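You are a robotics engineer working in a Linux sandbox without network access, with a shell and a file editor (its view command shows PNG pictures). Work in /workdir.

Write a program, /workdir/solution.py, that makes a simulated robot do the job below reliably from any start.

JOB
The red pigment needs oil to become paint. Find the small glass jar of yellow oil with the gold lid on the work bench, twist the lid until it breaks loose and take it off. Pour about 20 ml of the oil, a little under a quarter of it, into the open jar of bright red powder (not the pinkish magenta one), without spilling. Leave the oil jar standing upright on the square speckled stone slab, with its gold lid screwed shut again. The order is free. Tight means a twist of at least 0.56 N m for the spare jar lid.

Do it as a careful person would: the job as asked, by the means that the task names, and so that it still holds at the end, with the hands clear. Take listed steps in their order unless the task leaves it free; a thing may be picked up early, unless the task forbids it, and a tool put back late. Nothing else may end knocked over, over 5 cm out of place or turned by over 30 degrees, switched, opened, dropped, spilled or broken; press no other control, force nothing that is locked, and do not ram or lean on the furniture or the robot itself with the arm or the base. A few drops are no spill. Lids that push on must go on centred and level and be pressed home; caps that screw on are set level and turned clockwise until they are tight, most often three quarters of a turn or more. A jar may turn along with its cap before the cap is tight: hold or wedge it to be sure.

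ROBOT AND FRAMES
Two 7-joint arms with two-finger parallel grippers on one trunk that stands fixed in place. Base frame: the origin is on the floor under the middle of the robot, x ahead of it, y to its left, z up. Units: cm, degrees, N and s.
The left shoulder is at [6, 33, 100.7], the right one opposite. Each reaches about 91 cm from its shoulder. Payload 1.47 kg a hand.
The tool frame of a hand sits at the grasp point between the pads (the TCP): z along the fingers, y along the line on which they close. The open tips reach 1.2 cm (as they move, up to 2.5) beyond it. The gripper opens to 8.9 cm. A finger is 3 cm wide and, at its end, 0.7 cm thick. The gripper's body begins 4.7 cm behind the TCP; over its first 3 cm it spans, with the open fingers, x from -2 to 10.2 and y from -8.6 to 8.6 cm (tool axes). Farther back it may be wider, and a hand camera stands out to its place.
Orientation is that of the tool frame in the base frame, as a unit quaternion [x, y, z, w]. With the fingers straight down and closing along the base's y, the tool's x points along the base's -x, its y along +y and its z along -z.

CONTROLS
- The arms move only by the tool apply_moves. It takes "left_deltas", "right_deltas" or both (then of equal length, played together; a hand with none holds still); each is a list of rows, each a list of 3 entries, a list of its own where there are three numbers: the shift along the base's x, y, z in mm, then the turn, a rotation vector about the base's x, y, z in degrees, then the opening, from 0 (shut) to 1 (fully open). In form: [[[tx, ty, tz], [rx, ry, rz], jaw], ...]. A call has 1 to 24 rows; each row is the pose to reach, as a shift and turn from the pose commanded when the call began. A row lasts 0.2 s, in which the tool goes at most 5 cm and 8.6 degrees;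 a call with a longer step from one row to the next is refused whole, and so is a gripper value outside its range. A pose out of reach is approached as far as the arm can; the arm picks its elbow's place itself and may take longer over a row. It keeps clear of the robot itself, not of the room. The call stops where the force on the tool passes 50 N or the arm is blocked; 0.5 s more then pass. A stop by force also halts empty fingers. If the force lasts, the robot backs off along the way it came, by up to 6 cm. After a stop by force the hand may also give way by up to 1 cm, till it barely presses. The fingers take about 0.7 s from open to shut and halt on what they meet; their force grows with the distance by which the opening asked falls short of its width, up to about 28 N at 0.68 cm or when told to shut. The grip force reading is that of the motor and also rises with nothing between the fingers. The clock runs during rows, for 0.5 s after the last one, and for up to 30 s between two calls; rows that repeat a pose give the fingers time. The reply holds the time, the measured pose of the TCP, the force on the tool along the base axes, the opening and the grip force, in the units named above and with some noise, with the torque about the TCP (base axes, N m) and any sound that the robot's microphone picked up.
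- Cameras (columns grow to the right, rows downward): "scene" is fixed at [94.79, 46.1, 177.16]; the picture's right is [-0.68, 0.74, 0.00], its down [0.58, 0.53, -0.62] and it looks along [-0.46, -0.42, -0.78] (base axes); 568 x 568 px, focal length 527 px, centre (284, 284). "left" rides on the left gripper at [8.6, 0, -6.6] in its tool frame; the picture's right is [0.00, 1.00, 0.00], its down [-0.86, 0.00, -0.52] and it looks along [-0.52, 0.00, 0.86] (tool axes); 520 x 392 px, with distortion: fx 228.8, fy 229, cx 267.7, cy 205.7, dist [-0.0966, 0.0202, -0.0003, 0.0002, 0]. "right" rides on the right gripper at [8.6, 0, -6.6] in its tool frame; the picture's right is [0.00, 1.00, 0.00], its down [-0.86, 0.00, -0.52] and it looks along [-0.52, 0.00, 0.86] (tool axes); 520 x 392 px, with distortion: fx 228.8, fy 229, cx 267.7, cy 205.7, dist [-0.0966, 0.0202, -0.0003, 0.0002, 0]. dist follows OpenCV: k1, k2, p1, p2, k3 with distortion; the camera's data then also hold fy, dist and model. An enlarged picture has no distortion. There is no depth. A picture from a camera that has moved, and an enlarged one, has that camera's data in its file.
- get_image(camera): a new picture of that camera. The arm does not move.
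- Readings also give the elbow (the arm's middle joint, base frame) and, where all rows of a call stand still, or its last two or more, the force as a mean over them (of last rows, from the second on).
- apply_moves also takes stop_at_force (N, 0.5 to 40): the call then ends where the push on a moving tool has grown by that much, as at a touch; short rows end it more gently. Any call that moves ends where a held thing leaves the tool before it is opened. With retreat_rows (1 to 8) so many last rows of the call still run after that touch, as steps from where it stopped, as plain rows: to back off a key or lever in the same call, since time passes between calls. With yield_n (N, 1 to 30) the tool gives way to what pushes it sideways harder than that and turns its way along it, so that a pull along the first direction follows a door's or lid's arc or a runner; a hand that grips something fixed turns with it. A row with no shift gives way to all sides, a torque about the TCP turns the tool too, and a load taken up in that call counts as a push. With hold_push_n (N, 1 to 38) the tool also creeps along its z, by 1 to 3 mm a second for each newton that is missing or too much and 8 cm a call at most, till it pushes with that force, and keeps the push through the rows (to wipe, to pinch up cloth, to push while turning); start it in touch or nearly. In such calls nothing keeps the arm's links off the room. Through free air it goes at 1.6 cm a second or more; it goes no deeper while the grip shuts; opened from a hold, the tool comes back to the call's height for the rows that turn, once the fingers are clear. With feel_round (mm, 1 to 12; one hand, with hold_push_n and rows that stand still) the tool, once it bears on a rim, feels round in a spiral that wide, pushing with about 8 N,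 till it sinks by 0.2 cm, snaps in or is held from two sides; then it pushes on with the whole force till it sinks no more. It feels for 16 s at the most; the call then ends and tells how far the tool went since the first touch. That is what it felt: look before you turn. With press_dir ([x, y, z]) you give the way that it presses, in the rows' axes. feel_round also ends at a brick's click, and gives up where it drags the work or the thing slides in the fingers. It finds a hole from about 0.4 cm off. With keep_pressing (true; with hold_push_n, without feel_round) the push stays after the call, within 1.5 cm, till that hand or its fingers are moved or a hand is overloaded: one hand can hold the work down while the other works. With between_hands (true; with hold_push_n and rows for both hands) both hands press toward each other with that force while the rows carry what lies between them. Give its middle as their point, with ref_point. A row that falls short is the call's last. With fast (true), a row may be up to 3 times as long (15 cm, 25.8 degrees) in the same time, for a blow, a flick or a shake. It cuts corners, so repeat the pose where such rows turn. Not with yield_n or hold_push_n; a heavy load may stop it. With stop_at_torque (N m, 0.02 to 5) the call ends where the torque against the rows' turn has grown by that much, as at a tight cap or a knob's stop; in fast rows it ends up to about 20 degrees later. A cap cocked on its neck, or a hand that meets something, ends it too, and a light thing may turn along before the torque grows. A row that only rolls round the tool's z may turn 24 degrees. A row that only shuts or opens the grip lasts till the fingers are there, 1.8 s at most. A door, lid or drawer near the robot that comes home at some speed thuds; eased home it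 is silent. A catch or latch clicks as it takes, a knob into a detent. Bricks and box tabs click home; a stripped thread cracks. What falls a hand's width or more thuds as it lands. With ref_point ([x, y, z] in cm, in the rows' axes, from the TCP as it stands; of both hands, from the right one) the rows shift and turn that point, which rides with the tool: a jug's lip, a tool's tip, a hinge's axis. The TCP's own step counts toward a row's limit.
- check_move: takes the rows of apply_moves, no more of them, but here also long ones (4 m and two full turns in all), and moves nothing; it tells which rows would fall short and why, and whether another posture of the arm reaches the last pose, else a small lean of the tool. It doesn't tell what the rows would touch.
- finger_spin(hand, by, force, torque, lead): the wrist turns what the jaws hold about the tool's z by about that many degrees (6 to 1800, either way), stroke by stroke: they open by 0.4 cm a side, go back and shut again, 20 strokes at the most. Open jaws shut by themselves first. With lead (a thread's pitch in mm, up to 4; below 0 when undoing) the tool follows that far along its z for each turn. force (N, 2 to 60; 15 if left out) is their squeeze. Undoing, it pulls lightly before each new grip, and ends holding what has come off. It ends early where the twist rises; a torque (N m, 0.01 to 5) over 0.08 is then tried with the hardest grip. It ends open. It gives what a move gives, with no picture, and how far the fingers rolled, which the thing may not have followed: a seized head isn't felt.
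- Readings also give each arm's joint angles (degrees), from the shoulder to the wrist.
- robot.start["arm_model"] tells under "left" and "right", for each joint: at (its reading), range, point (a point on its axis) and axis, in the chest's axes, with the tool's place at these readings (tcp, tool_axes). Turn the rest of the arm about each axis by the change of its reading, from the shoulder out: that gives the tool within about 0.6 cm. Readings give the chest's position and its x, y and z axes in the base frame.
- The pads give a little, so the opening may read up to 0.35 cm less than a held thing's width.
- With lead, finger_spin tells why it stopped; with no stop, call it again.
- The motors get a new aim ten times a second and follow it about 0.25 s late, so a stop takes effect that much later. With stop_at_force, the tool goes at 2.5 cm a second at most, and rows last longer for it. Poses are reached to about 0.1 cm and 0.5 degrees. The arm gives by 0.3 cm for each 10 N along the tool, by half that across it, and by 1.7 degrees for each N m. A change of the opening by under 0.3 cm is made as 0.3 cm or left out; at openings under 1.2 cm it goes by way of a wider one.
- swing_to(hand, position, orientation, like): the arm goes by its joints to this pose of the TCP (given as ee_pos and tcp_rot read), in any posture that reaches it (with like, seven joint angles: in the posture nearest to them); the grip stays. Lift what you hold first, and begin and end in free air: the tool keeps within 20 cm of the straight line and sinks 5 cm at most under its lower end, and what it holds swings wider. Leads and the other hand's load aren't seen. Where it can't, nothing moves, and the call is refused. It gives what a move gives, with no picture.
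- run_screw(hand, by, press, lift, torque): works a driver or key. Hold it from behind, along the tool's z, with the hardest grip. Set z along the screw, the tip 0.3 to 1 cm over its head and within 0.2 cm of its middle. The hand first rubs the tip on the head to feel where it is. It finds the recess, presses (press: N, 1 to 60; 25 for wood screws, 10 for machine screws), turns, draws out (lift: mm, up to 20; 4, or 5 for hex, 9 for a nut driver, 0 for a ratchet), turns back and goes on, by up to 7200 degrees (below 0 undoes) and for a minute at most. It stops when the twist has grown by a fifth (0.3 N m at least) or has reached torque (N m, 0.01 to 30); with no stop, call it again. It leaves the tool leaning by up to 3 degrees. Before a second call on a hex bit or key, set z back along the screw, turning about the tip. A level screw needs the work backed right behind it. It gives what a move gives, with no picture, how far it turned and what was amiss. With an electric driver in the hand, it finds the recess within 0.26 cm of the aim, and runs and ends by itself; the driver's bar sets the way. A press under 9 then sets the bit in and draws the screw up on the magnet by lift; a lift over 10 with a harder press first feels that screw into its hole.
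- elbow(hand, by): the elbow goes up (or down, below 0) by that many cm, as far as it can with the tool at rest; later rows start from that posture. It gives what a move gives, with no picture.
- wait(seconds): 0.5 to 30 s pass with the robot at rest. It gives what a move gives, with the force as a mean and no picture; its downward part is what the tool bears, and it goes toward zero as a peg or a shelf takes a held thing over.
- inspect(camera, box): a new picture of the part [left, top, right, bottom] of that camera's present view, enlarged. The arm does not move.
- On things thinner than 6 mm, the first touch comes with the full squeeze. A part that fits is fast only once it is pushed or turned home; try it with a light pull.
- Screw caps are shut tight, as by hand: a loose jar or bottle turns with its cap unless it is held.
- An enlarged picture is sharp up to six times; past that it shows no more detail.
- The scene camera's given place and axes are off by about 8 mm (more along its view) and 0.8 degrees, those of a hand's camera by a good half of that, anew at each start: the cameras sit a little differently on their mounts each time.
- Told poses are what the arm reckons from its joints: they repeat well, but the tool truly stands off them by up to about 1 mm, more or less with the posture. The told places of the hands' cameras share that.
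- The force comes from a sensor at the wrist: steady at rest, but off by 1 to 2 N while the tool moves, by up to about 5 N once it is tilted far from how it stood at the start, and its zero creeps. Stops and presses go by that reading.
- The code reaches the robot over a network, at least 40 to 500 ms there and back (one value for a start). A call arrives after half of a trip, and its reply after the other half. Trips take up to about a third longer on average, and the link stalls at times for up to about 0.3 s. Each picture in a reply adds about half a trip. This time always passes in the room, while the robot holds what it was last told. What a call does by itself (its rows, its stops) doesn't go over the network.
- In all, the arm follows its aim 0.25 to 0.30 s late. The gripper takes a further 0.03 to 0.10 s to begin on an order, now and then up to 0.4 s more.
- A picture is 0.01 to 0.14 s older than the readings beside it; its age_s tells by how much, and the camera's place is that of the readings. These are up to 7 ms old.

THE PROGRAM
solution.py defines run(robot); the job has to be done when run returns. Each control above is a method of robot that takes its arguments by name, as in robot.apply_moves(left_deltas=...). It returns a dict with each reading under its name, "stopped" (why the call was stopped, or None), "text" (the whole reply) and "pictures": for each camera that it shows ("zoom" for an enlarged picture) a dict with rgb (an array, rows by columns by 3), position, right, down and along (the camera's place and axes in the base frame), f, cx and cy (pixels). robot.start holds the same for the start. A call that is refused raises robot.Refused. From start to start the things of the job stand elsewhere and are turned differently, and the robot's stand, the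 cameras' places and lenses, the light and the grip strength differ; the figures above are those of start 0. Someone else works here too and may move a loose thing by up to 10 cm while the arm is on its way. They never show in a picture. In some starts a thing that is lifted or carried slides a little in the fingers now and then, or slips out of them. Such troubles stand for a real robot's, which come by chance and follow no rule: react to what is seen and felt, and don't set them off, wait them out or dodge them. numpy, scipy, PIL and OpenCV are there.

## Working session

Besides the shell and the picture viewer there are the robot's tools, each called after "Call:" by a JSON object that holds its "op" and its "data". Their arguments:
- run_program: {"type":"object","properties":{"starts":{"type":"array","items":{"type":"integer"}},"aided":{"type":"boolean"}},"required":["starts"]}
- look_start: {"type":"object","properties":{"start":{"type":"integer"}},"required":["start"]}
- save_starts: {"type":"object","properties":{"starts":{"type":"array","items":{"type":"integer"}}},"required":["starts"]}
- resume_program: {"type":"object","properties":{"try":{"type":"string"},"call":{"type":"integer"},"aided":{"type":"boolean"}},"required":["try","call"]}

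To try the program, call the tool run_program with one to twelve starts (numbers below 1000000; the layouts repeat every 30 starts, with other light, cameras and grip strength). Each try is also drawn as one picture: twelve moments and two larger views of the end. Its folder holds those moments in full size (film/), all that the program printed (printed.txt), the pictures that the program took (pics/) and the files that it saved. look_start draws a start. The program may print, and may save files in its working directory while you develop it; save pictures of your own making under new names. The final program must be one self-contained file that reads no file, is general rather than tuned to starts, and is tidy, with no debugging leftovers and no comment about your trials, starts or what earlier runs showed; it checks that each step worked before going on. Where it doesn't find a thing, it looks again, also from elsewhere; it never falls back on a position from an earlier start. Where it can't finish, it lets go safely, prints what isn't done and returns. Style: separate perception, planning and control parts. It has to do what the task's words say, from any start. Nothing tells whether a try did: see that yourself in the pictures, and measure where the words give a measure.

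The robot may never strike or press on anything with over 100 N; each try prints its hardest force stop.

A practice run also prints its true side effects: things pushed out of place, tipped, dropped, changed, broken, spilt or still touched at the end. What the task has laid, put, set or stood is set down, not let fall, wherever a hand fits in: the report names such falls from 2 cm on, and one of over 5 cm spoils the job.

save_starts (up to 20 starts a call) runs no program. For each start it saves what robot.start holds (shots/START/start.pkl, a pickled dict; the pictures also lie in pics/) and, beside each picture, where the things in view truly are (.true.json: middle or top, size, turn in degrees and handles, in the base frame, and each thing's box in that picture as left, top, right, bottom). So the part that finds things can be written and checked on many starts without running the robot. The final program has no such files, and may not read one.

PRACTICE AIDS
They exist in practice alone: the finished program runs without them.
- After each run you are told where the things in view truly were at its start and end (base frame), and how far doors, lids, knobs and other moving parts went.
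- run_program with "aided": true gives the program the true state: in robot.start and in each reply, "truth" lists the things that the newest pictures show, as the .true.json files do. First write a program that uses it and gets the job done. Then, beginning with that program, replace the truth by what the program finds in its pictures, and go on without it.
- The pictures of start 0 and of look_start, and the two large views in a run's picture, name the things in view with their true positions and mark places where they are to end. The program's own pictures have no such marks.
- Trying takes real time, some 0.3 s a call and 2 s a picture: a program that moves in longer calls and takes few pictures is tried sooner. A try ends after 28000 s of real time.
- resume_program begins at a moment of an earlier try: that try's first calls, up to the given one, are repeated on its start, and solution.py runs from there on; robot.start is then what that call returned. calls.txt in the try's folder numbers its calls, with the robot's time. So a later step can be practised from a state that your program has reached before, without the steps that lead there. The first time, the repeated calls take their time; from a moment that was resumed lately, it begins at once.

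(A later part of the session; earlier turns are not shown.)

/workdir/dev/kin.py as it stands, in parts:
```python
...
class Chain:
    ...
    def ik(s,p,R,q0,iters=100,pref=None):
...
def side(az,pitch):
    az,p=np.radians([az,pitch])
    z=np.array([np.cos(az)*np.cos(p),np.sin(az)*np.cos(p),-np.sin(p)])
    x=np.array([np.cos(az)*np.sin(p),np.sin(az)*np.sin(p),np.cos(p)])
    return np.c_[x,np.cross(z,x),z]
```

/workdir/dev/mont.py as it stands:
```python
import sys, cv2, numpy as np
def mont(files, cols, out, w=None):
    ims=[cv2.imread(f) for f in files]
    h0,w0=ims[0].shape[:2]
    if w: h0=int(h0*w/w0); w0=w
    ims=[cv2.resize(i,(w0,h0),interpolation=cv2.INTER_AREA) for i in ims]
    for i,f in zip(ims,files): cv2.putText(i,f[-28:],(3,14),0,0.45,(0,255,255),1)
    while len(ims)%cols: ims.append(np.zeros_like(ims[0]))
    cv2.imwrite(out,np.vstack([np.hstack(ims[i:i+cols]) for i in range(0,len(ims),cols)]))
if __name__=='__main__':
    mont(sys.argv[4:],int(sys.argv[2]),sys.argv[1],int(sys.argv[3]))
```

```bash
cd /workdir; cat > dev/lib.py <<'E'
import numpy as np, pickle, json
from scipy.spatial.transform import Rotation as Rot
from kin import *
np.set_printoptions(precision=2,suppress=True,linewidth=200)
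def down(az):
    "tool down, camera (tool x) towards azimuth az"
    a=np.radians(az); x=np.array([np.cos(a),np.sin(a),0]); z=np.array([0,0,-1.])
    return np.c_[x,np.cross(z,x),z]
def proj(p,X):
    d=np.array(X)-p['position']; z=d@p['along']
    x,y=(d@p['right'])/z,(d@p['down'])/z
    if 'dist' in p:
        k=p['dist']; r2=x*x+y*y; s=1+k[0]*r2+k[1]*r2*r2; x,y=x*s,y*s
    return p['cx']+p['f']*x, p['cy']+p.get('fy',p['f'])*y
class B:
    def __init__(s,robot):
        s.r=robot; s.last=robot.start; s.grip={h:(1.0 if robot.start[h+'_grasp_force']<3 else 0.) for h in('left','right')}
        s.truth=robot.start.get('truth')
    def call(s,name,show=None,**k):
        r=getattr(s.r,name)(**k)
        if 'left_ee_pos' in r: s.last=r
        if r.get('truth'): s.truth=r['truth']
        if r.get('stopped'): print('  STOP',name,r['stopped'])
        std=('time_s','left_','right_','chest')
        ex=[l for l in r['text'].split('\n') if not l.startswith(std) and 'joints allow' not in l and 'times; it has' not in l]
        if ex: print('  ',name,ex)
        return r
    def T(s): return {t['name']:t for t in s.truth}
    def pose(s,h): return np.array(s.last[h+'_ee_pos']),Rot.from_quat(s.last[h+'_tcp_rot']).as_matrix()
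    def show(s,h,msg=''):
        r=s.last; print(msg,h,'t',r['time_s'],'p',r[h+'_ee_pos'],'q',r[h+'_tcp_rot'],'F',r[h+'_force'],'T',r[h+'_wrist_torque'],'w',r[h+'_grip_width'],'g',r[h+'_grasp_force'],'J',r[h+'_joint angles'])
    def rows(s,h,p,R,grip,step=3.,rstep=7.):
        p0,R0=s.pose(h); d=np.zeros(3) if p is None else np.array(p)-p0
        rv=np.zeros(3) if R is None else Rot.from_matrix(R@R0.T).as_rotvec(degrees=True)
        n=int(np.ceil(max(np.linalg.norm(d)/step,np.linalg.norm(rv)/rstep,1)))
        return [[list(d*10*k/n),list(rv*k/n),grip] for k in range(1,n+1)]
    def move(s,h,p=None,R=None,grip=None,step=3.,rstep=7.,**k):
        if grip is not None: s.grip[h]=grip
        while True:
            rows=s.rows(h,p,R,s.grip[h],step,rstep)
            r=s.call('apply_moves',**{h+'_deltas':rows[:24]},**k)
            if len(rows)<=24 or r['stopped']: return r
    def shift(s,h,d,rv=(0,0,0),n=1,grip=None,**k):
        if grip is not None: s.grip[h]=grip
        return s.call('apply_moves',**{h+'_deltas':[[list(np.array(d)*10.*i/n),list(np.array(rv)*1.*i/n),s.grip[h]] for i in range(1,n+1)]},**k)
    def swing(s,h,p,R,like=None):
        k={} if like is None else {'like':[float(x) for x in like]}
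        return s.call('swing_to',hand=h,position=[float(x) for x in p],orientation=[float(x) for x in Rot.from_matrix(R).as_quat()],**k)
    def pic(s,c): return s.call('get_image',camera=c)['pictures'][c]
    def zoom(s,c,p,X,half):
        u,v=proj(p,X); H,W=p['rgb'].shape[:2]; hv=half*H/W
        u=np.clip(u,half,W-half); v=np.clip(v,hv,H-hv)
        return s.call('inspect',camera=c,box=[int(u-half),int(v-hv),int(u+half),int(v+hv)])['pictures']['zoom']
E
cat > solution.py <<'E'
import sys; sys.path.insert(0,'/workdir/dev')
from lib import *
def run(robot):
    b=B(robot); sc=robot.start['pictures']['scene']
    c=Chain(robot.start,'right')
    p=np.array([40,-12,100.]); R=side(70,10)
    q,e=c.ik(p,R,[15,9,5,144,118,65,-156]); print(q,e)
    b.move('left',[35,25,125])
    b.swing('right',p,R,q); b.show('right')
    b.zoom('scene',sc,p-R[:,2]*10,120)
    # left camera looks at the right hand from the side
    b.move('right',[42,-12,105],side(90,0)); b.show('right')
    b.zoom('scene',sc,[42,-20,105],120)
    b.move('left',[42,5,125],down(90)); b.show('left')
    b.pic('left')
    b.move('left',[40,25,125],down(135))
    for pitch in (0,5,10,15,20):
        b.move('right',[42,-12,95],side(75,pitch))
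        b.shift('right',[0,0,-8],n=20,stop_at_force=4); b.show('right','touch pitch %d'%pitch)
        if pitch in(0,10): b.zoom('scene',sc,[40,-20,92],120)
        b.shift('right',[0,0,3],n=2)
E
```

```text
(no output)
```

Call:
{"op": "run_program", "data": {"starts": [25], "aided": true}}

```text
start 25: the program ran to its end; ended at 47 s after 25 calls; force stops 0; side effects: none; picture: runs/004_start25/film.png
truly, at the start (base frame, cm): spare jar middle [53.3, 1.2, 90.3], turned -10.0 degrees; red pigment jar middle [73.2, -28.3, 91.7], turned -90.0 degrees; granite grinding slab middle [74.2, 23.6, 87.0], turned 97.0 degrees; spare jar lid middle [53.3, 1.2, 94.3], turned -10.0 degrees
truly, at the end (base frame, cm): spare jar middle [53.3, 1.2, 90.3], turned -10.0 degrees; red pigment jar middle [73.2, -28.3, 91.7], turned -90.0 degrees; granite grinding slab middle [74.2, 23.6, 87.0], turned 97.0 degrees; spare jar lid middle [53.3, 1.2, 94.3], turned -10.0 degrees; red-stained jar lid middle [69.7, -18.8, 86.5], turned 90.0 degrees; navy jar lid middle [73.4, -6.9, 86.5], turned -90.0 degrees; violet-stained jar lid middle [77.1, -13.2, 86.5], turned 90.0 degrees; violet pigment jar middle [77.0, -20.8, 91.7], turned -90.0 degrees; pigment spoon middle [70.0, 7.5, 86.7], turned 5.0 degrees; pencil middle [72.1, -34.2, 86.3], turned 157.0 degrees; blue-stained jar lid middle [80.5, -7.6, 86.5], turned 90.0 degrees; lilac tissue middle [69.9, -40.3, 86.0], its own corners [[67.7, -32.6, 86.0], [62.6, -43.5, 86.0], [72.1, -47.9, 86.0], [77.2, -37.1, 86.0]], 100% lying open; white tissue middle [69.7, -42.4, 86.1], its own corners [[66.8, -35.0, 86.1], [62.7, -46.2, 86.0], [72.5, -49.8, 86.0], [76.6, -38.6, 86.2]], 100% lying open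; weighing dish middle [50.0, 39.0, 87.5], turned -90.0 degrees; typed paper slip middle [83.0, -19.1, 86.0], its own corners [[83.4, -17.4, 86.0], [82.1, -20.5, 86.0], [82.6, -20.7, 86.0], [83.9, -17.6, 86.0]], 100% lying open; blue pigment jar middle [84.2, -12.8, 90.3], turned -90.0 degrees
 tool changed by as much as was asked; the commanded pose now lies on the row's line, as far along as the tool got"]
touch pitch 0 right t 19.6 p [41.93, -12.03, 91.47] q [0.564, 0.429, 0.56, -0.429] F [-0.4, 0.3, 0.6] T [-0.07, 0.0, -0.04] w 8.88 g 0.1 J [6.0, 8.3, -10.6, 153.9, 100.6, 87.9, -161.8]
  STOP apply_moves stopped in row 13 (right hand): the force on the tool changed by as much as was asked; the commanded pose now lies on the row's line, as far along as the tool got
   apply_moves ["stopped in row 13 (right hand): the force on the tool changed by as much as was asked; the commanded pose now lies on the row's line, as far along as the tool got"]
touch pitch 5 right t 25.8 p [42.01, -12.0, 90.74] q [0.584, 0.451, 0.535, -0.412] F [-0.6, 0.4, 1.2] T [-0.13, 0.03, -0.07] w 8.88 g 0.0 J [6.6, 5.5, -9.7, 153.9, 99.5, 81.9, -159.5]
  STOP apply_moves stopped in row 15 (right hand): the force on the tool changed by as much as was asked; the commanded pose now lies on the row's line, as far along as the tool got
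   apply_moves ["stopped in row 15 (right hand): the force on the tool changed by as much as was asked; the commanded pose now lies on the row's line, as far along as the tool got"]
touch pitch 10 right t 31.9 p [42.08, -12.0, 89.93] q [0.611, 0.466, 0.508, -0.389] F [0.0, 0.0, 0.3] T [-0.08, -0.01, 0.04] w 8.88 g 0.1 J [7.4, 2.7, -8.3, 154.2, 99.2, 75.1, -156.6]
  STOP apply_moves stopped in row 16 (right hand): the force on the tool changed by as much as was asked; the commanded pose now lies on the row's line, as far along as the tool got
   apply_moves ["stopped in row 16 (right hand): the force on the tool changed by as much as was asked; the commanded pose now lies on the row's line, as far along as the tool got"]
touch pitch 15 right t 39.0 p [42.03, -12.04, 89.2] q [0.629, 0.483, 0.485, -0.369] F [-0.5, 0.3, 0.4] T [-0.09, -0.02, -0.05] w 8.88 g 0.0 J [8.0, 0.5, -6.8, 154.4, 98.4, 69.5, -154.5]
  STOP apply_moves stopped in row 19 (right hand): the force on the tool changed by as much as was asked; the commanded pose now lies on the row's line, as far along as the tool got
   apply_moves ["stopped in row 19 (right hand): the force on the tool changed by as much as was asked; the commanded pose now lies on the row's line, as far along as the tool got"]
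touch pitch 20 right t 45.9 p [41.96, -11.98, 88.34] q [0.651, 0.498, 0.455, -0.348] F [-0.3, 0.3, 0.1] T [-0.05, -0.04, -0.03] w 8.88 g 0.1 J [8.7, -1.3, -4.9, 154.2, 97.4, 63.5, -151.4]
```

```bash
cd /workdir; head -8 runs/004_start25/printed.txt | cut -c1-300; ls runs/004_start25/pics; python3 dev/mont.py dev/m0.png 3 600 runs/004_start25/pics/00[1-9]*.png
```

```text
[   6.13  -25.68   -3.55  162.41   99.07   65.98 -136.98] 5.998295232783102e-06
 right t 4.9 p [40.04, -12.01, 100.01] q [0.626, 0.439, 0.528, -0.369] F [-0.3, 0.3, 0.7] T [-0.12, 0.01, -0.03] w 8.88 g 0.0 J [6.5, -25.5, -4.0, 162.3, 99.1, 66.1, -137.3]
 right t 7.1 p [41.99, -12.01, 104.99] q [0.501, 0.502, 0.498, -0.499] F [0.3, 0.4, 0.5] T [-0.07, -0.01, 0.06] w 8.88 g 0.1 J [5.5, -6.5, -12.0, 143.3, 84.1, 93.1, -137.0]
   apply_moves ['left hand out of reach, approached as far as the arm can: row 11 (row 11: joint 1, 7 at its end (1 is at the shoulder); short by 0.5 cm and 2.0 degrees)']
 left t 11.5 p [40.73, 8.47, 124.96] q [0.602, 0.798, 0.0, 0.002] F [0.2, 0.1, 0.2] T [-0.01, 0.03, 0.0] w 8.88 g 0.0 J [175.2, -57.3, -39.4, 60.1, -75.0, 146.2, -175.0]
   get_image ['taken']
  STOP apply_moves stopped in row 11 (right hand): the force on the tool changed by as much as was asked; the commanded pose now lies on the row's line, as far along as the tool got
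   apply_moves ["stopped in row 11 (right hand): the force on the tool changed by as much as was asked; the commanded pose now lies on the row's line, as far along as the tool got"]
000_left.json
000_left.png
000_right.json
000_right.png
000_scene.json
000_scene.png
003_zoom.json
003_zoom.png
006_zoom.json
006_zoom.png
009_left.json
009_left.png
014_zoom.json
014_zoom.png
023_zoom.json
023_zoom.png
```

View /workdir/dev/m0.png

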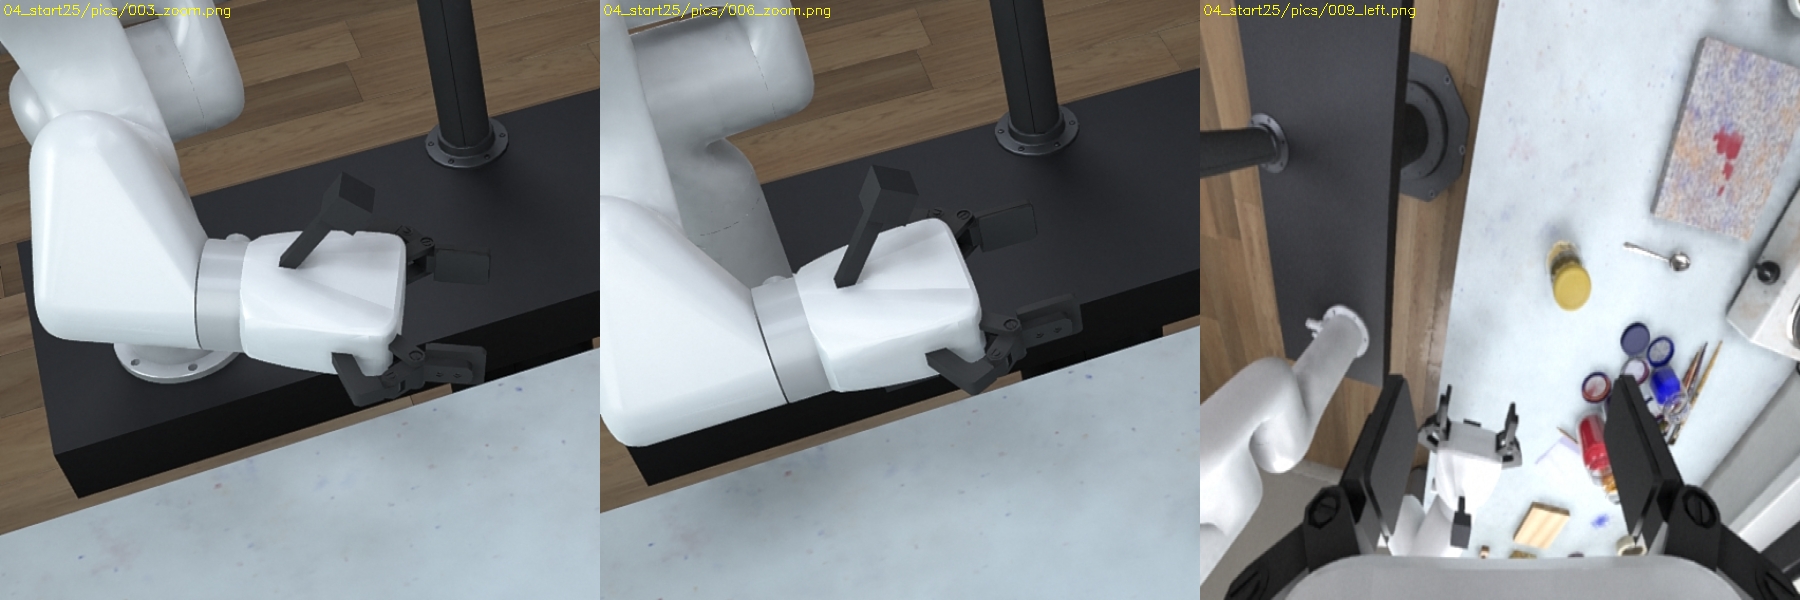

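```bash
cd /workdir; cat >> dev/lib.py <<'E'
    def roll(s,h,deg,**k):
        n=int(np.ceil(abs(deg)/22)); z=s.pose(h)[1][:,2]
        return s.shift(h,[0,0,0],z*deg,n=n,**k)
    def lid(s):
        T=s.T()
        for n in('spare jar','spare jar lid'):
            if n in T: print('   truth',{k:v for k,v in T[n].items() if k!='size'})
E
cat > solution.py <<'E'
import sys; sys.path.insert(0,'/workdir/dev')
from lib import *
def run(robot):
    b=B(robot); sc=robot.start['pictures']['scene']
    c=Chain(robot.start,'right')
    J=np.array(b.T()['spare jar']['centre']); az=65; R=side(az,8)
    d=np.array([np.cos(np.radians(az)),np.sin(np.radians(az)),0])
    g=np.r_[J[:2],90.7]-d*0.8
    p=g-d*8+[0,0,6]
    q,e=c.ik(p,R,[15,9,5,144,118,65,-156]); print(q,e)
    b.swing('right',p,R,q); b.show('right')
    b.move('right',g-d*8,R); b.pic('right')
    b.move('right',g,R,step=1.5); b.show('right')
    b.shift('right',[0,0,0],grip=0); b.show('right'); pr=b.pic('right')
    b.zoom('scene',sc,J+[0,0,4],70); b.lid()
    b.roll('left',-245); b.show('left')
    b.move('left',np.r_[J[:2],108],down(az)); b.show('left'); b.pic('left')
    for z in (96,97,98):
      for a in (-90,-60,-45,-30,-20,0,20,30,45,60,90):
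        p0=b.pose('left')[0]
        r=robot.check_move(left_deltas=[[[0,0,(z-p0[2])*10],[0,0,0],.8],[[0,0,(z-p0[2])*10],[0,0,a],.8]])
        print(z,a,r['text'])
    b.move('left',np.r_[J[:2],96],down(az),grip=0.85,stop_at_force=5,step=1); b.show('left'); b.pic('left')
    b.zoom('scene',sc,J+[0,0,4],70); b.lid()
    b.shift('left',[0,0,0],grip=0); b.show('left'); b.show('right')
    b.zoom('scene',sc,J+[0,0,4],70); b.lid()
E
```

```text
(no output)
```

Call:
{"op": "run_program", "data": {"starts": [25], "aided": true}}

```text
start 25: the program ran to its end; ended at 37 s after 48 calls; force stops 0; side effects: spare jar is still touched; spare jar/cap is still touched; picture: runs/005_start25/film.png
truly, at the start (base frame, cm): spare jar middle [53.3, 1.2, 90.3], turned -10.0 degrees; red pigment jar middle [73.2, -28.3, 91.7], turned -90.0 degrees; granite grinding slab middle [74.2, 23.6, 87.0], turned 97.0 degrees; spare jar lid middle [53.3, 1.2, 94.3], turned -10.0 degrees
truly, at the end (base frame, cm): spare jar middle [53.3, 1.2, 90.3], turned -10.0 degrees; red pigment jar middle [73.2, -28.3, 91.7], turned -90.0 degrees; granite grinding slab middle [74.2, 23.6, 87.0], turned 97.0 degrees; spare jar lid middle [53.3, 1.2, 94.3], turned -10.0 degrees; pigment spoon middle [70.0, 7.5, 86.7], turned 5.0 degrees; navy jar lid middle [73.4, -6.9, 86.5], turned -90.0 degrees; red-stained jar lid middle [69.7, -18.8, 86.5], turned 90.0 degrees; violet-stained jar lid middle [77.1, -13.2, 86.5], turned 90.0 degrees; blue-stained jar lid middle [80.5, -7.6, 86.5], turned 90.0 degrees; violet pigment jar middle [77.0, -20.8, 91.7], turned -90.0 degrees; blue pigment jar middle [84.2, -12.8, 90.3], turned -90.0 degrees; typed paper slip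 middle [83.0, -19.1, 86.0], its own corners [[83.4, -17.4, 86.0], [82.1, -20.5, 86.0], [82.6, -20.7, 86.0], [83.9, -17.6, 86.0]], 100% lying open; right hot plate heat dial middle [89.9, 12.5, 90.3], turned to 210.0 degrees (shut 210.0, open 0.0); weighing dish middle [50.0, 39.0, 87.5], turned -90.0 degrees; magenta-stained jar lid middle [87.0, -19.9, 86.5], turned 90.0 degrees; pencil middle [72.1, -34.2, 86.3], turned 157.0 degrees
truly, parts that move: right hot plate heat dial turns from 210 (shut) to 0 (open) degrees: 210 at the start, 210 to 210 on the way, 210 at the end
 {'name': 'spare jar', 'centre': [53.2, 1.3, 90.3], 'yaw': -10.0, 'tilt': 0, 'foot_top_z': [86.0, 94.6]}
   truth {'name': 'spare jar lid', 'centre': [53.2, 1.3, 94.3], 'yaw': -10.0, 'tilt': 0, 'foot_top_z': [93.8, 94.8]}
 left t 13.7 p [37.31, 12.18, 122.52] q [0.841, 0.541, 0.001, -0.001] F [0.0, 0.1, 0.3] T [-0.01, 0.0, -0.01] w 8.88 g 0.2 J [24.1, -11.9, 7.7, 86.0, 1.6, 105.8, 97.5]
 left t 16.4 p [53.26, 1.16, 108.0] q [0.845, 0.534, 0.001, 0.0] F [0.0, 0.1, 0.5] T [-0.01, 0.01, -0.01] w 8.88 g 0.1 J [29.7, 19.7, 5.7, 73.1, -2.0, 87.3, 99.8]
   get_image ['taken']
96 -90 every row is in reach
96 -60 every row is in reach
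96 -45 every row is in reach
96 -30 every row is in reach
96 -20 every row is in reach
96 0 every row is in reach
96 20 every row is in reach
96 30 every row is in reach
96 45 every row is in reach
96 60 every row is in reach
96 90 every row is in reach
97 -90 every row is in reach
97 -60 every row is in reach
97 -45 every row is in reach
97 -30 every row is in reach
97 -20 every row is in reach
97 0 every row is in reach
97 20 every row is in reach
97 30 every row is in reach
97 45 every row is in reach
97 60 every row is in reach
97 90 every row is in reach
98 -90 every row is in reach
98 -60 every row is in reach
98 -45 every row is in reach
98 -30 every row is in reach
98 -20 every row is in reach
98 0 every row is in reach
98 20 every row is in reach
98 30 every row is in reach
98 45 every row is in reach
98 60 every row is in reach
98 90 every row is in reach
 left t 33.4 p [53.32, 1.21, 95.99] q [0.843, 0.538, -0.003, 0.002] F [0.0, -0.1, 0.4] T [0.01, 0.01, 0.0] w 7.59 g 0.0 J [29.2, 19.6, 5.4, 92.9, -1.6, 67.5, 100.0]
   get_image ['taken']
   truth {'name': 'spare jar', 'centre': [53.2, 1.2, 90.3], 'yaw': -10.0, 'tilt': 0, 'foot_top_z': [86.0, 94.6]}
   truth {'name': 'spare jar lid', 'centre': [53.2, 1.2, 94.3], 'yaw': -10.0, 'tilt': 0, 'foot_top_z': [93.8, 94.8]}
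 left t 36.5 p [53.27, 1.22, 96.05] q [0.842, 0.539, -0.003, 0.002] F [-0.5, 0.4, 0.6] T [0.0, 0.01, 0.01] w 6.08 g 27.9 J [29.2, 19.6, 5.4, 92.9, -1.6, 67.6, 100.1]
 right t 36.5 p [52.97, 0.5, 90.68] q [0.639, 0.404, 0.552, -0.351] F [1.2, -0.8, 0.2] T [-0.07, -0.02, -0.07] w 6.55 g 27.8 J [25.8, 16.7, -4.3, 134.2, 129.9, 62.4, -156.8]
   truth {'name': 'spare jar', 'centre': [53.3, 1.2, 90.3], 'yaw': -10.0, 'tilt': 0, 'foot_top_z': [86.0, 94.6]}
   truth {'name': 'spare jar lid', 'centre': [53.3, 1.2, 94.3], 'yaw': -10.0, 'tilt': 0, 'foot_top_z': [93.8, 94.8]}
```

```bash
cd /workdir; head -8 runs/005_start25/printed.txt | cut -c1-300; ls runs/005_start25/pics/*.png; tail -12 runs/005_start25/calls.txt; cat > dev/mont.py <<'E'
import sys, cv2, numpy as np
def mont(files, cols, out, w):
    ims=[]
    for f in files:
        i=cv2.imread(f); h=int(i.shape[0]*w/i.shape[1])
        i=cv2.resize(i,(w,h),interpolation=cv2.INTER_AREA if w<i.shape[1] else cv2.INTER_CUBIC)
        cv2.putText(i,f[-32:],(3,14),0,0.45,(0,255,255),1); ims.append(i)
    rows=[]
    for k in range(0,len(ims),cols):
        r=ims[k:k+cols]; H=max(i.shape[0] for i in r); row=np.zeros((H,w*cols,3),np.uint8)
        for j,i in enumerate(r): row[:i.shape[0],j*w:j*w+w]=i
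        rows.append(row)
    cv2.imwrite(out,np.vstack(rows))
if __name__=='__main__':
    mont(sys.argv[4:],int(sys.argv[2]),sys.argv[1],int(sys.argv[3]))
E
python3 dev/mont.py dev/m0.png 3 600 $(ls runs/005_start25/pics/*.png | grep -v 000_)
```

```text
[  10.85   -1.04    1.44  145.86  117.51   62.67 -148.92] 1.2736918079797774e-06
 right t 3.3 p [49.61, -6.82, 96.72] q [0.638, 0.406, 0.552, -0.353] F [-0.2, 0.3, 0.0] T [-0.05, -0.02, -0.02] w 8.88 g 0.0 J [21.5, -1.1, -9.2, 145.7, 117.1, 62.4, -148.6]
   get_image ['taken']
 right t 7.4 p [52.92, 0.56, 90.67] q [0.638, 0.405, 0.552, -0.352] F [-0.4, 0.3, 0.2] T [-0.07, -0.02, -0.06] w 8.88 g 0.0 J [25.8, 16.7, -4.3, 134.2, 129.8, 62.4, -156.8]
 right t 9.5 p [52.91, 0.52, 90.69] q [0.638, 0.405, 0.552, -0.352] F [-0.5, 0.3, 0.1] T [-0.05, -0.02, -0.07] w 6.55 g 27.7 J [25.8, 16.7, -4.3, 134.2, 129.8, 62.4, -156.8]
   get_image ['taken']
   truth {'name': 'spare jar', 'centre': [53.2, 1.3, 90.3], 'yaw': -10.0, 'tilt': 0, 'foot_top_z': [86.0, 94.6]}
   truth {'name': 'spare jar lid', 'centre': [53.2, 1.3, 94.3], 'yaw': -10.0, 'tilt': 0, 'foot_top_z': [93.8, 94.8]}
runs/005_start25/pics/000_left.png
runs/005_start25/pics/000_right.png
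runs/005_start25/pics/000_scene.png
runs/005_start25/pics/003_right.png
runs/005_start25/pics/007_right.png
runs/005_start25/pics/008_zoom.png
runs/005_start25/pics/013_left.png
runs/005_start25/pics/051_left.png
runs/005_start25/pics/052_zoom.png
runs/005_start25/pics/054_zoom.png
37 25.8 s check_move
38 26.1 s check_move
39 26.4 s check_move
40 26.7 s check_move
41 27.1 s check_move
42 27.4 s check_move
43 27.7 s check_move
44 33.4 s apply_moves
45 33.7 s get_image
46 34.2 s inspect
47 36.5 s apply_moves
48 36.8 s inspect
```

View /workdir/dev/m0.png

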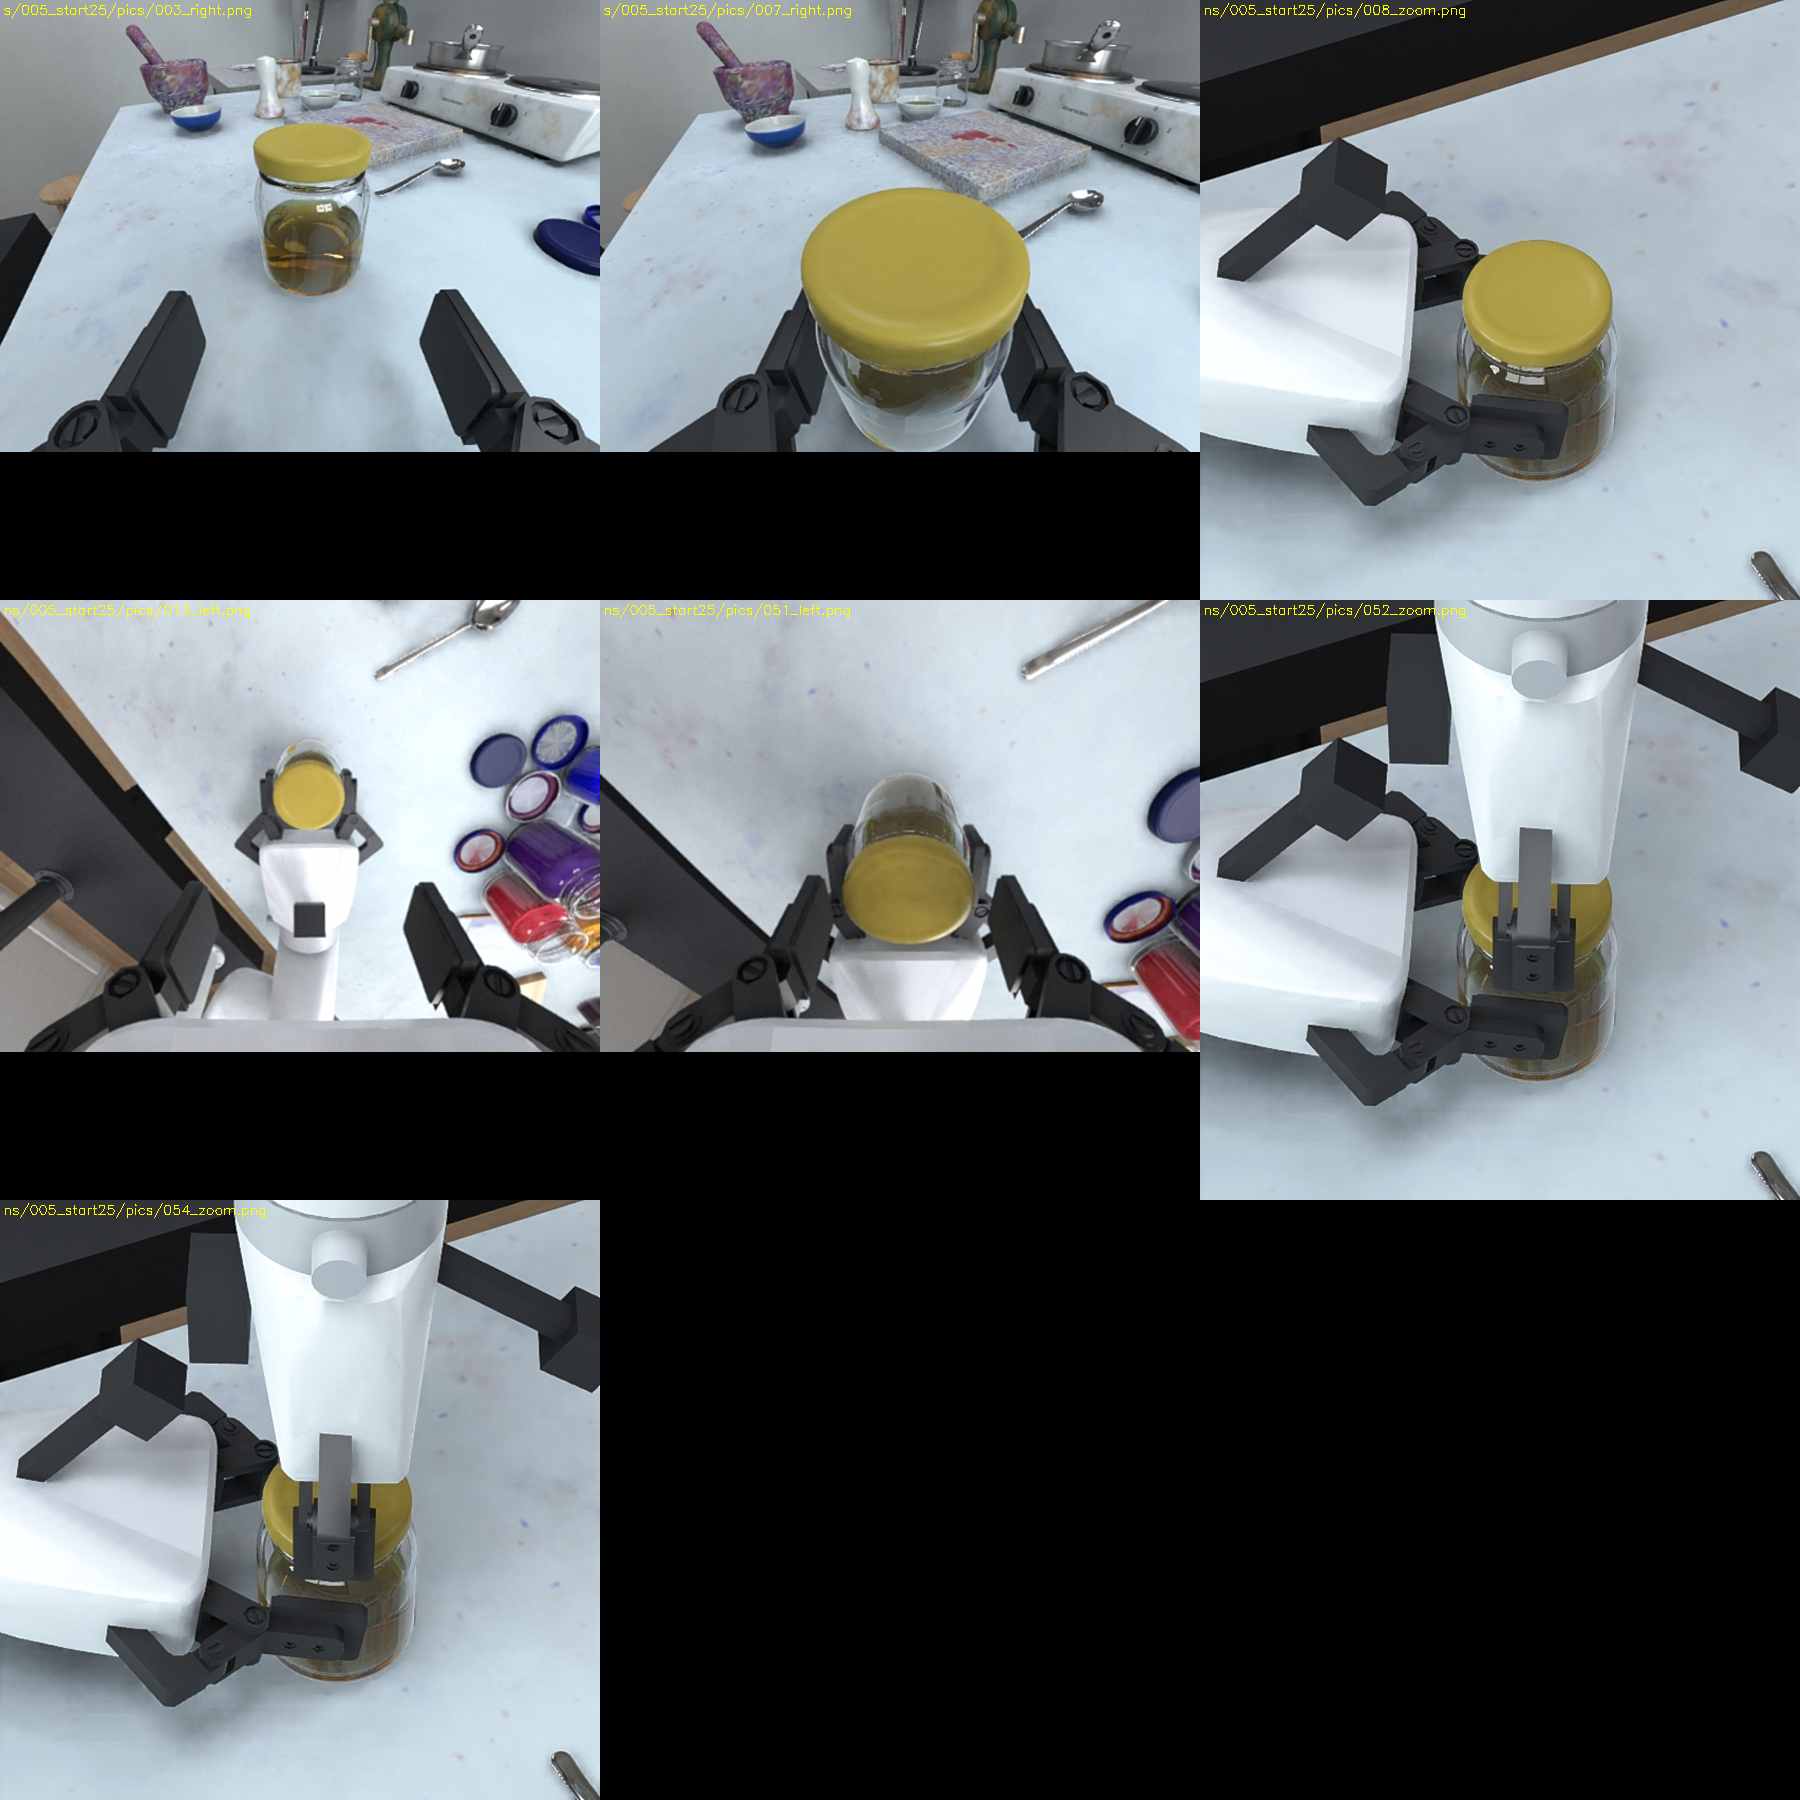

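```bash
cd /workdir; cat > solution.py <<'E'
import sys; sys.path.insert(0,'/workdir/dev')
from lib import *
def run(robot):
    b=B(robot); b.grip['left']=0.8; sc=b.pic('scene')
    J=np.array([53.3,1.2,90.3])
    b.shift('left',[0,0,0])
    for sgn in (1,-1):
        tot=0
        for k in range(7):
            r=b.shift('left',[0,0,0],[0,0,10*sgn],n=2,stop_at_torque=0.1); tot+=10*sgn
            print(tot,r['left_force'],r['left_wrist_torque'],r['right_force'],r['right_wrist_torque'])
            if r['stopped']: break
        b.zoom('scene',sc,J+[0,0,8],70)
        b.move('left',None,down(65))
    b.move('left',None,down(65-30))
    b.shift('left',[0,0,0],grip=0)
    for k in range(12):
        r=b.shift('left',[0,0,0],[0,0,2 if k<5 else 7],n=2)
        print(k,r['left_ee_pos'],r['left_force'],r['left_wrist_torque'],r['right_force'],r['right_wrist_torque']); b.lid()
    b.zoom('scene',sc,J+[0,0,4],50); b.lid()
E
```

```text
(no output)
```

Call:
{"op": "resume_program", "data": {"try": "005_start25", "call": 44, "aided": true}}

```text
start 25: the program ran to its end; ended at 80 s after 35 calls; force stops 0; side effects: spare jar is still touched; spare jar/cap is still touched; picture: runs/006_start25/film.png
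truly, at the start (base frame, cm): spare jar middle [53.3, 1.2, 90.3], turned -10.0 degrees; red pigment jar middle [73.2, -28.3, 91.7], turned -90.0 degrees; granite grinding slab middle [74.2, 23.6, 87.0], turned 97.0 degrees; spare jar lid middle [53.3, 1.2, 94.3], turned -10.0 degrees
truly, at the end (base frame, cm): spare jar middle [53.3, 1.1, 90.3], turned -10.0 degrees; red pigment jar middle [73.2, -28.3, 91.7], turned -90.0 degrees; granite grinding slab middle [74.2, 23.6, 87.0], turned 97.0 degrees; spare jar lid middle [53.3, 1.1, 94.5], turned 45.0 degrees; pigment spoon middle [70.0, 7.5, 86.7], turned 5.0 degrees; navy jar lid middle [73.4, -6.9, 86.5], turned -90.0 degrees; red-stained jar lid middle [69.7, -18.8, 86.5], turned 90.0 degrees; violet-stained jar lid middle [77.1, -13.2, 86.5], turned 90.0 degrees; blue-stained jar lid middle [80.5, -7.6, 86.5], turned 90.0 degrees; violet pigment jar middle [77.0, -20.8, 91.7], turned -90.0 degrees; blue pigment jar middle [84.2, -12.8, 90.3], turned -90.0 degrees; typed paper slip middle [83.0, -19.1, 86.0], its own corners [[83.4, -17.4, 86.0], [82.1, -20.5, 86.0], [82.6, -20.7, 86.0], [83.9, -17.6, 86.0]], 100% lying open; right hot plate heat dial middle [89.9, 12.5, 90.3], turned to 210.0 degrees (shut 210.0, open 0.0); weighing dish middle [50.0, 39.0, 87.5], turned -90.0 degrees; magenta-stained jar lid middle [87.0, -19.9, 86.5], turned 90.0 degrees; pencil middle [72.1, -34.2, 86.3], turned 157.0 degrees
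truly, parts that move: right hot plate heat dial turns from 210 (shut) to 0 (open) degrees: 210 at the start, 210 to 210 on the way, 210 at the end
31, 1.33, 96.06] [-1.6, 3.9, 2.7] [0.09, 0.22, -0.52] [-0.2, -3.3, 0.7] [0.05, 0.14, 0.39]
   truth {'name': 'spare jar', 'centre': [53.2, 1.2, 90.3], 'yaw': -9.0, 'tilt': 0, 'foot_top_z': [86.0, 94.6]}
   truth {'name': 'spare jar lid', 'centre': [53.2, 1.2, 94.4], 'yaw': 2.0, 'tilt': 0, 'foot_top_z': [93.9, 94.9]}
6 [53.32, 1.35, 96.08] [0.1, 2.9, 1.6] [0.18, 0.04, -0.33] [-0.2, -3.4, 0.7] [-0.03, 0.07, 0.31]
   truth {'name': 'spare jar', 'centre': [53.2, 1.2, 90.3], 'yaw': -9.0, 'tilt': 0, 'foot_top_z': [86.0, 94.6]}
   truth {'name': 'spare jar lid', 'centre': [53.2, 1.2, 94.4], 'yaw': 9.0, 'tilt': 0, 'foot_top_z': [93.9, 94.9]}
7 [53.35, 1.35, 96.12] [-0.7, 2.5, 1.5] [0.02, 0.08, -0.14] [-0.1, -3.0, 1.0] [0.03, 0.11, 0.13]
   truth {'name': 'spare jar', 'centre': [53.3, 1.2, 90.3], 'yaw': -10.0, 'tilt': 0, 'foot_top_z': [86.0, 94.6]}
   truth {'name': 'spare jar lid', 'centre': [53.3, 1.2, 94.4], 'yaw': 16.0, 'tilt': 0, 'foot_top_z': [93.9, 94.9]}
8 [53.35, 1.35, 96.14] [-0.8, 3.0, 1.6] [0.01, 0.07, -0.07] [0.1, -2.8, 1.1] [0.07, 0.12, 0.06]
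   truth {'name': 'spare jar', 'centre': [53.3, 1.2, 90.3], 'yaw': -10.0, 'tilt': 0, 'foot_top_z': [86.0, 94.6]}
   truth {'name': 'spare jar lid', 'centre': [53.3, 1.1, 94.4], 'yaw': 23.0, 'tilt': 0, 'foot_top_z': [93.9, 94.9]}
9 [53.34, 1.35, 96.17] [-1.2, 3.1, 1.6] [-0.01, 0.09, -0.06] [0.0, -2.9, 0.1] [0.13, 0.13, -0.02]
   truth {'name': 'spare jar', 'centre': [53.3, 1.1, 90.3], 'yaw': -10.0, 'tilt': 0, 'foot_top_z': [86.0, 94.6]}
   truth {'name': 'spare jar lid', 'centre': [53.3, 1.1, 94.5], 'yaw': 30.0, 'tilt': 0, 'foot_top_z': [94.0, 95.0]}
10 [53.35, 1.34, 96.18] [-2.2, 3.9, 3.3] [0.02, 0.03, -0.06] [0.6, -2.9, 0.1] [0.08, 0.13, -0.06]
   truth {'name': 'spare jar', 'centre': [53.3, 1.1, 90.3], 'yaw': -10.0, 'tilt': 0, 'foot_top_z': [86.0, 94.6]}
   truth {'name': 'spare jar lid', 'centre': [53.3, 1.1, 94.5], 'yaw': 37.0, 'tilt': 0, 'foot_top_z': [94.0, 95.0]}
11 [53.33, 1.33, 96.2] [-1.8, 3.4, 3.1] [0.08, 0.06, -0.06] [0.8, -3.1, 0.2] [0.03, 0.15, 0.0]
   truth {'name': 'spare jar', 'centre': [53.3, 1.1, 90.3], 'yaw': -10.0, 'tilt': 0, 'foot_top_z': [86.0, 94.6]}
   truth {'name': 'spare jar lid', 'centre': [53.3, 1.1, 94.5], 'yaw': 45.0, 'tilt': 0, 'foot_top_z': [94.0, 95.0]}
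   truth {'name': 'spare jar', 'centre': [53.3, 1.1, 90.3], 'yaw': -10.0, 'tilt': 0, 'foot_top_z': [86.0, 94.6]}
   truth {'name': 'spare jar lid', 'centre': [53.3, 1.1, 94.5], 'yaw': 45.0, 'tilt': 0, 'foot_top_z': [94.0, 95.0]}
```

```bash
cd /workdir; grep -v "truth {'name': 'spare jar'," runs/006_start25/printed.txt | cut -c1-200; python3 dev/mont.py dev/m0.png 3 600 $(ls runs/006_start25/pics/*zoom.png | tail -3)
```

```text
   get_image ['taken']
10 [0.2, -0.2, 0.2] [0.04, 0.03, 0.0] [-0.5, 0.2, 0.2] [-0.06, -0.02, -0.06]
20 [0.0, -0.2, 0.5] [0.03, 0.01, 0.0] [-0.4, 0.0, 0.1] [-0.06, -0.03, -0.03]
30 [0.1, -0.3, 0.2] [0.06, 0.01, 0.0] [-0.5, 0.0, 0.4] [-0.05, -0.03, -0.04]
40 [0.3, -0.2, 0.4] [0.04, 0.05, -0.01] [-0.3, 0.2, 0.2] [-0.06, -0.03, -0.04]
50 [0.1, 0.0, 0.3] [0.0, 0.03, 0.0] [-0.4, 0.1, 0.1] [-0.05, -0.03, -0.05]
60 [0.1, -0.1, 0.3] [0.02, 0.02, 0.0] [-0.4, 0.3, 0.1] [-0.04, -0.04, -0.05]
70 [-0.5, 0.6, 0.0] [0.01, -0.04, -0.04] [-0.2, 0.0, 0.4] [-0.04, 0.01, 0.02]
-10 [0.2, -0.1, 0.0] [0.02, 0.03, 0.0] [-0.6, 0.1, 0.1] [-0.04, -0.03, -0.05]
-20 [0.3, 0.0, 0.1] [0.0, 0.05, 0.0] [-0.6, 0.1, 0.0] [-0.02, -0.05, -0.05]
-30 [0.1, -0.1, 0.1] [0.02, 0.01, -0.01] [-0.6, 0.1, 0.0] [-0.02, -0.05, -0.05]
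-40 [0.4, 0.0, 0.1] [0.0, 0.07, 0.01] [-0.6, 0.1, 0.1] [-0.04, -0.04, -0.07]
-50 [-0.1, 0.2, 0.1] [-0.03, 0.01, 0.0] [-0.6, 0.1, -0.1] [-0.02, -0.05, -0.06]
-60 [-0.1, -0.3, 0.4] [0.05, -0.01, 0.0] [-0.7, -0.2, 0.0] [-0.03, -0.03, -0.04]
-70 [0.3, 0.1, 0.2] [0.0, 0.05, 0.0] [-0.4, 0.1, 0.2] [-0.05, -0.03, -0.04]
0 [53.26, 1.28, 96.01] [-2.9, 2.3, 1.1] [0.05, 0.05, -0.37] [2.3, -1.8, 0.1] [0.04, 0.14, 0.36]
   truth {'name': 'spare jar lid', 'centre': [53.3, 1.2, 94.3], 'yaw': -9.0, 'tilt': 0, 'foot_top_z': [93.8, 94.8]}
1 [53.26, 1.3, 96.02] [-0.4, 2.4, 0.9] [0.12, 0.02, -0.37] [1.2, -1.8, 0.1] [0.02, 0.02, 0.33]
   truth {'name': 'spare jar lid', 'centre': [53.2, 1.2, 94.3], 'yaw': -9.0, 'tilt': 0, 'foot_top_z': [93.8, 94.8]}
2 [53.33, 1.34, 96.03] [0.2, 2.9, 0.4] [0.19, 0.03, -0.49] [0.8, -2.9, 0.6] [-0.03, 0.03, 0.45]
   truth {'name': 'spare jar lid', 'centre': [53.2, 1.2, 94.3], 'yaw': -9.0, 'tilt': 0, 'foot_top_z': [93.8, 94.8]}
3 [53.3, 1.34, 96.03] [0.1, 2.8, 0.5] [0.06, 0.04, -0.61] [0.2, -3.2, 0.6] [0.0, 0.04, 0.58]
   truth {'name': 'spare jar lid', 'centre': [53.2, 1.2, 94.3], 'yaw': -8.0, 'tilt': 0, 'foot_top_z': [93.8, 94.8]}
4 [53.29, 1.33, 96.04] [0.0, 3.2, 0.3] [0.01, 0.02, -0.63] [0.0, -3.4, 0.4] [0.1, 0.01, 0.59]
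   truth {'name': 'spare jar lid', 'centre': [53.2, 1.2, 94.4], 'yaw': -5.0, 'tilt': 0, 'foot_top_z': [93.8, 94.9]}
5 [53.31, 1.33, 96.06] [-1.6, 3.9, 2.7] [0.09, 0.22, -0.52] [-0.2, -3.3, 0.7] [0.05, 0.14, 0.39]
   truth {'name': 'spare jar lid', 'centre': [53.2, 1.2, 94.4], 'yaw': 2.0, 'tilt': 0, 'foot_top_z': [93.9, 94.9]}
6 [53.32, 1.35, 96.08] [0.1, 2.9, 1.6] [0.18, 0.04, -0.33] [-0.2, -3.4, 0.7] [-0.03, 0.07, 0.31]
   truth {'name': 'spare jar lid', 'centre': [53.2, 1.2, 94.4], 'yaw': 9.0, 'tilt': 0, 'foot_top_z': [93.9, 94.9]}
7 [53.35, 1.35, 96.12] [-0.7, 2.5, 1.5] [0.02, 0.08, -0.14] [-0.1, -3.0, 1.0] [0.03, 0.11, 0.13]
   truth {'name': 'spare jar lid', 'centre': [53.3, 1.2, 94.4], 'yaw': 16.0, 'tilt': 0, 'foot_top_z': [93.9, 94.9]}
8 [53.35, 1.35, 96.14] [-0.8, 3.0, 1.6] [0.01, 0.07, -0.07] [0.1, -2.8, 1.1] [0.07, 0.12, 0.06]
   truth {'name': 'spare jar lid', 'centre': [53.3, 1.1, 94.4], 'yaw': 23.0, 'tilt': 0, 'foot_top_z': [93.9, 94.9]}
9 [53.34, 1.35, 96.17] [-1.2, 3.1, 1.6] [-0.01, 0.09, -0.06] [0.0, -2.9, 0.1] [0.13, 0.13, -0.02]
   truth {'name': 'spare jar lid', 'centre': [53.3, 1.1, 94.5], 'yaw': 30.0, 'tilt': 0, 'foot_top_z': [94.0, 95.0]}
10 [53.35, 1.34, 96.18] [-2.2, 3.9, 3.3] [0.02, 0.03, -0.06] [0.6, -2.9, 0.1] [0.08, 0.13, -0.06]
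   truth {'name': 'spare jar lid', 'centre': [53.3, 1.1, 94.5], 'yaw': 37.0, 'tilt': 0, 'foot_top_z': [94.0, 95.0]}
11 [53.33, 1.33, 96.2] [-1.8, 3.4, 3.1] [0.08, 0.06, -0.06] [0.8, -3.1, 0.2] [0.03, 0.15, 0.0]
   truth {'name': 'spare jar lid', 'centre': [53.3, 1.1, 94.5], 'yaw': 45.0, 'tilt': 0, 'foot_top_z': [94.0, 95.0]}
   truth {'name': 'spare jar lid', 'centre': [53.3, 1.1, 94.5], 'yaw': 45.0, 'tilt': 0, 'foot_top_z': [94.0, 95.0]}
```

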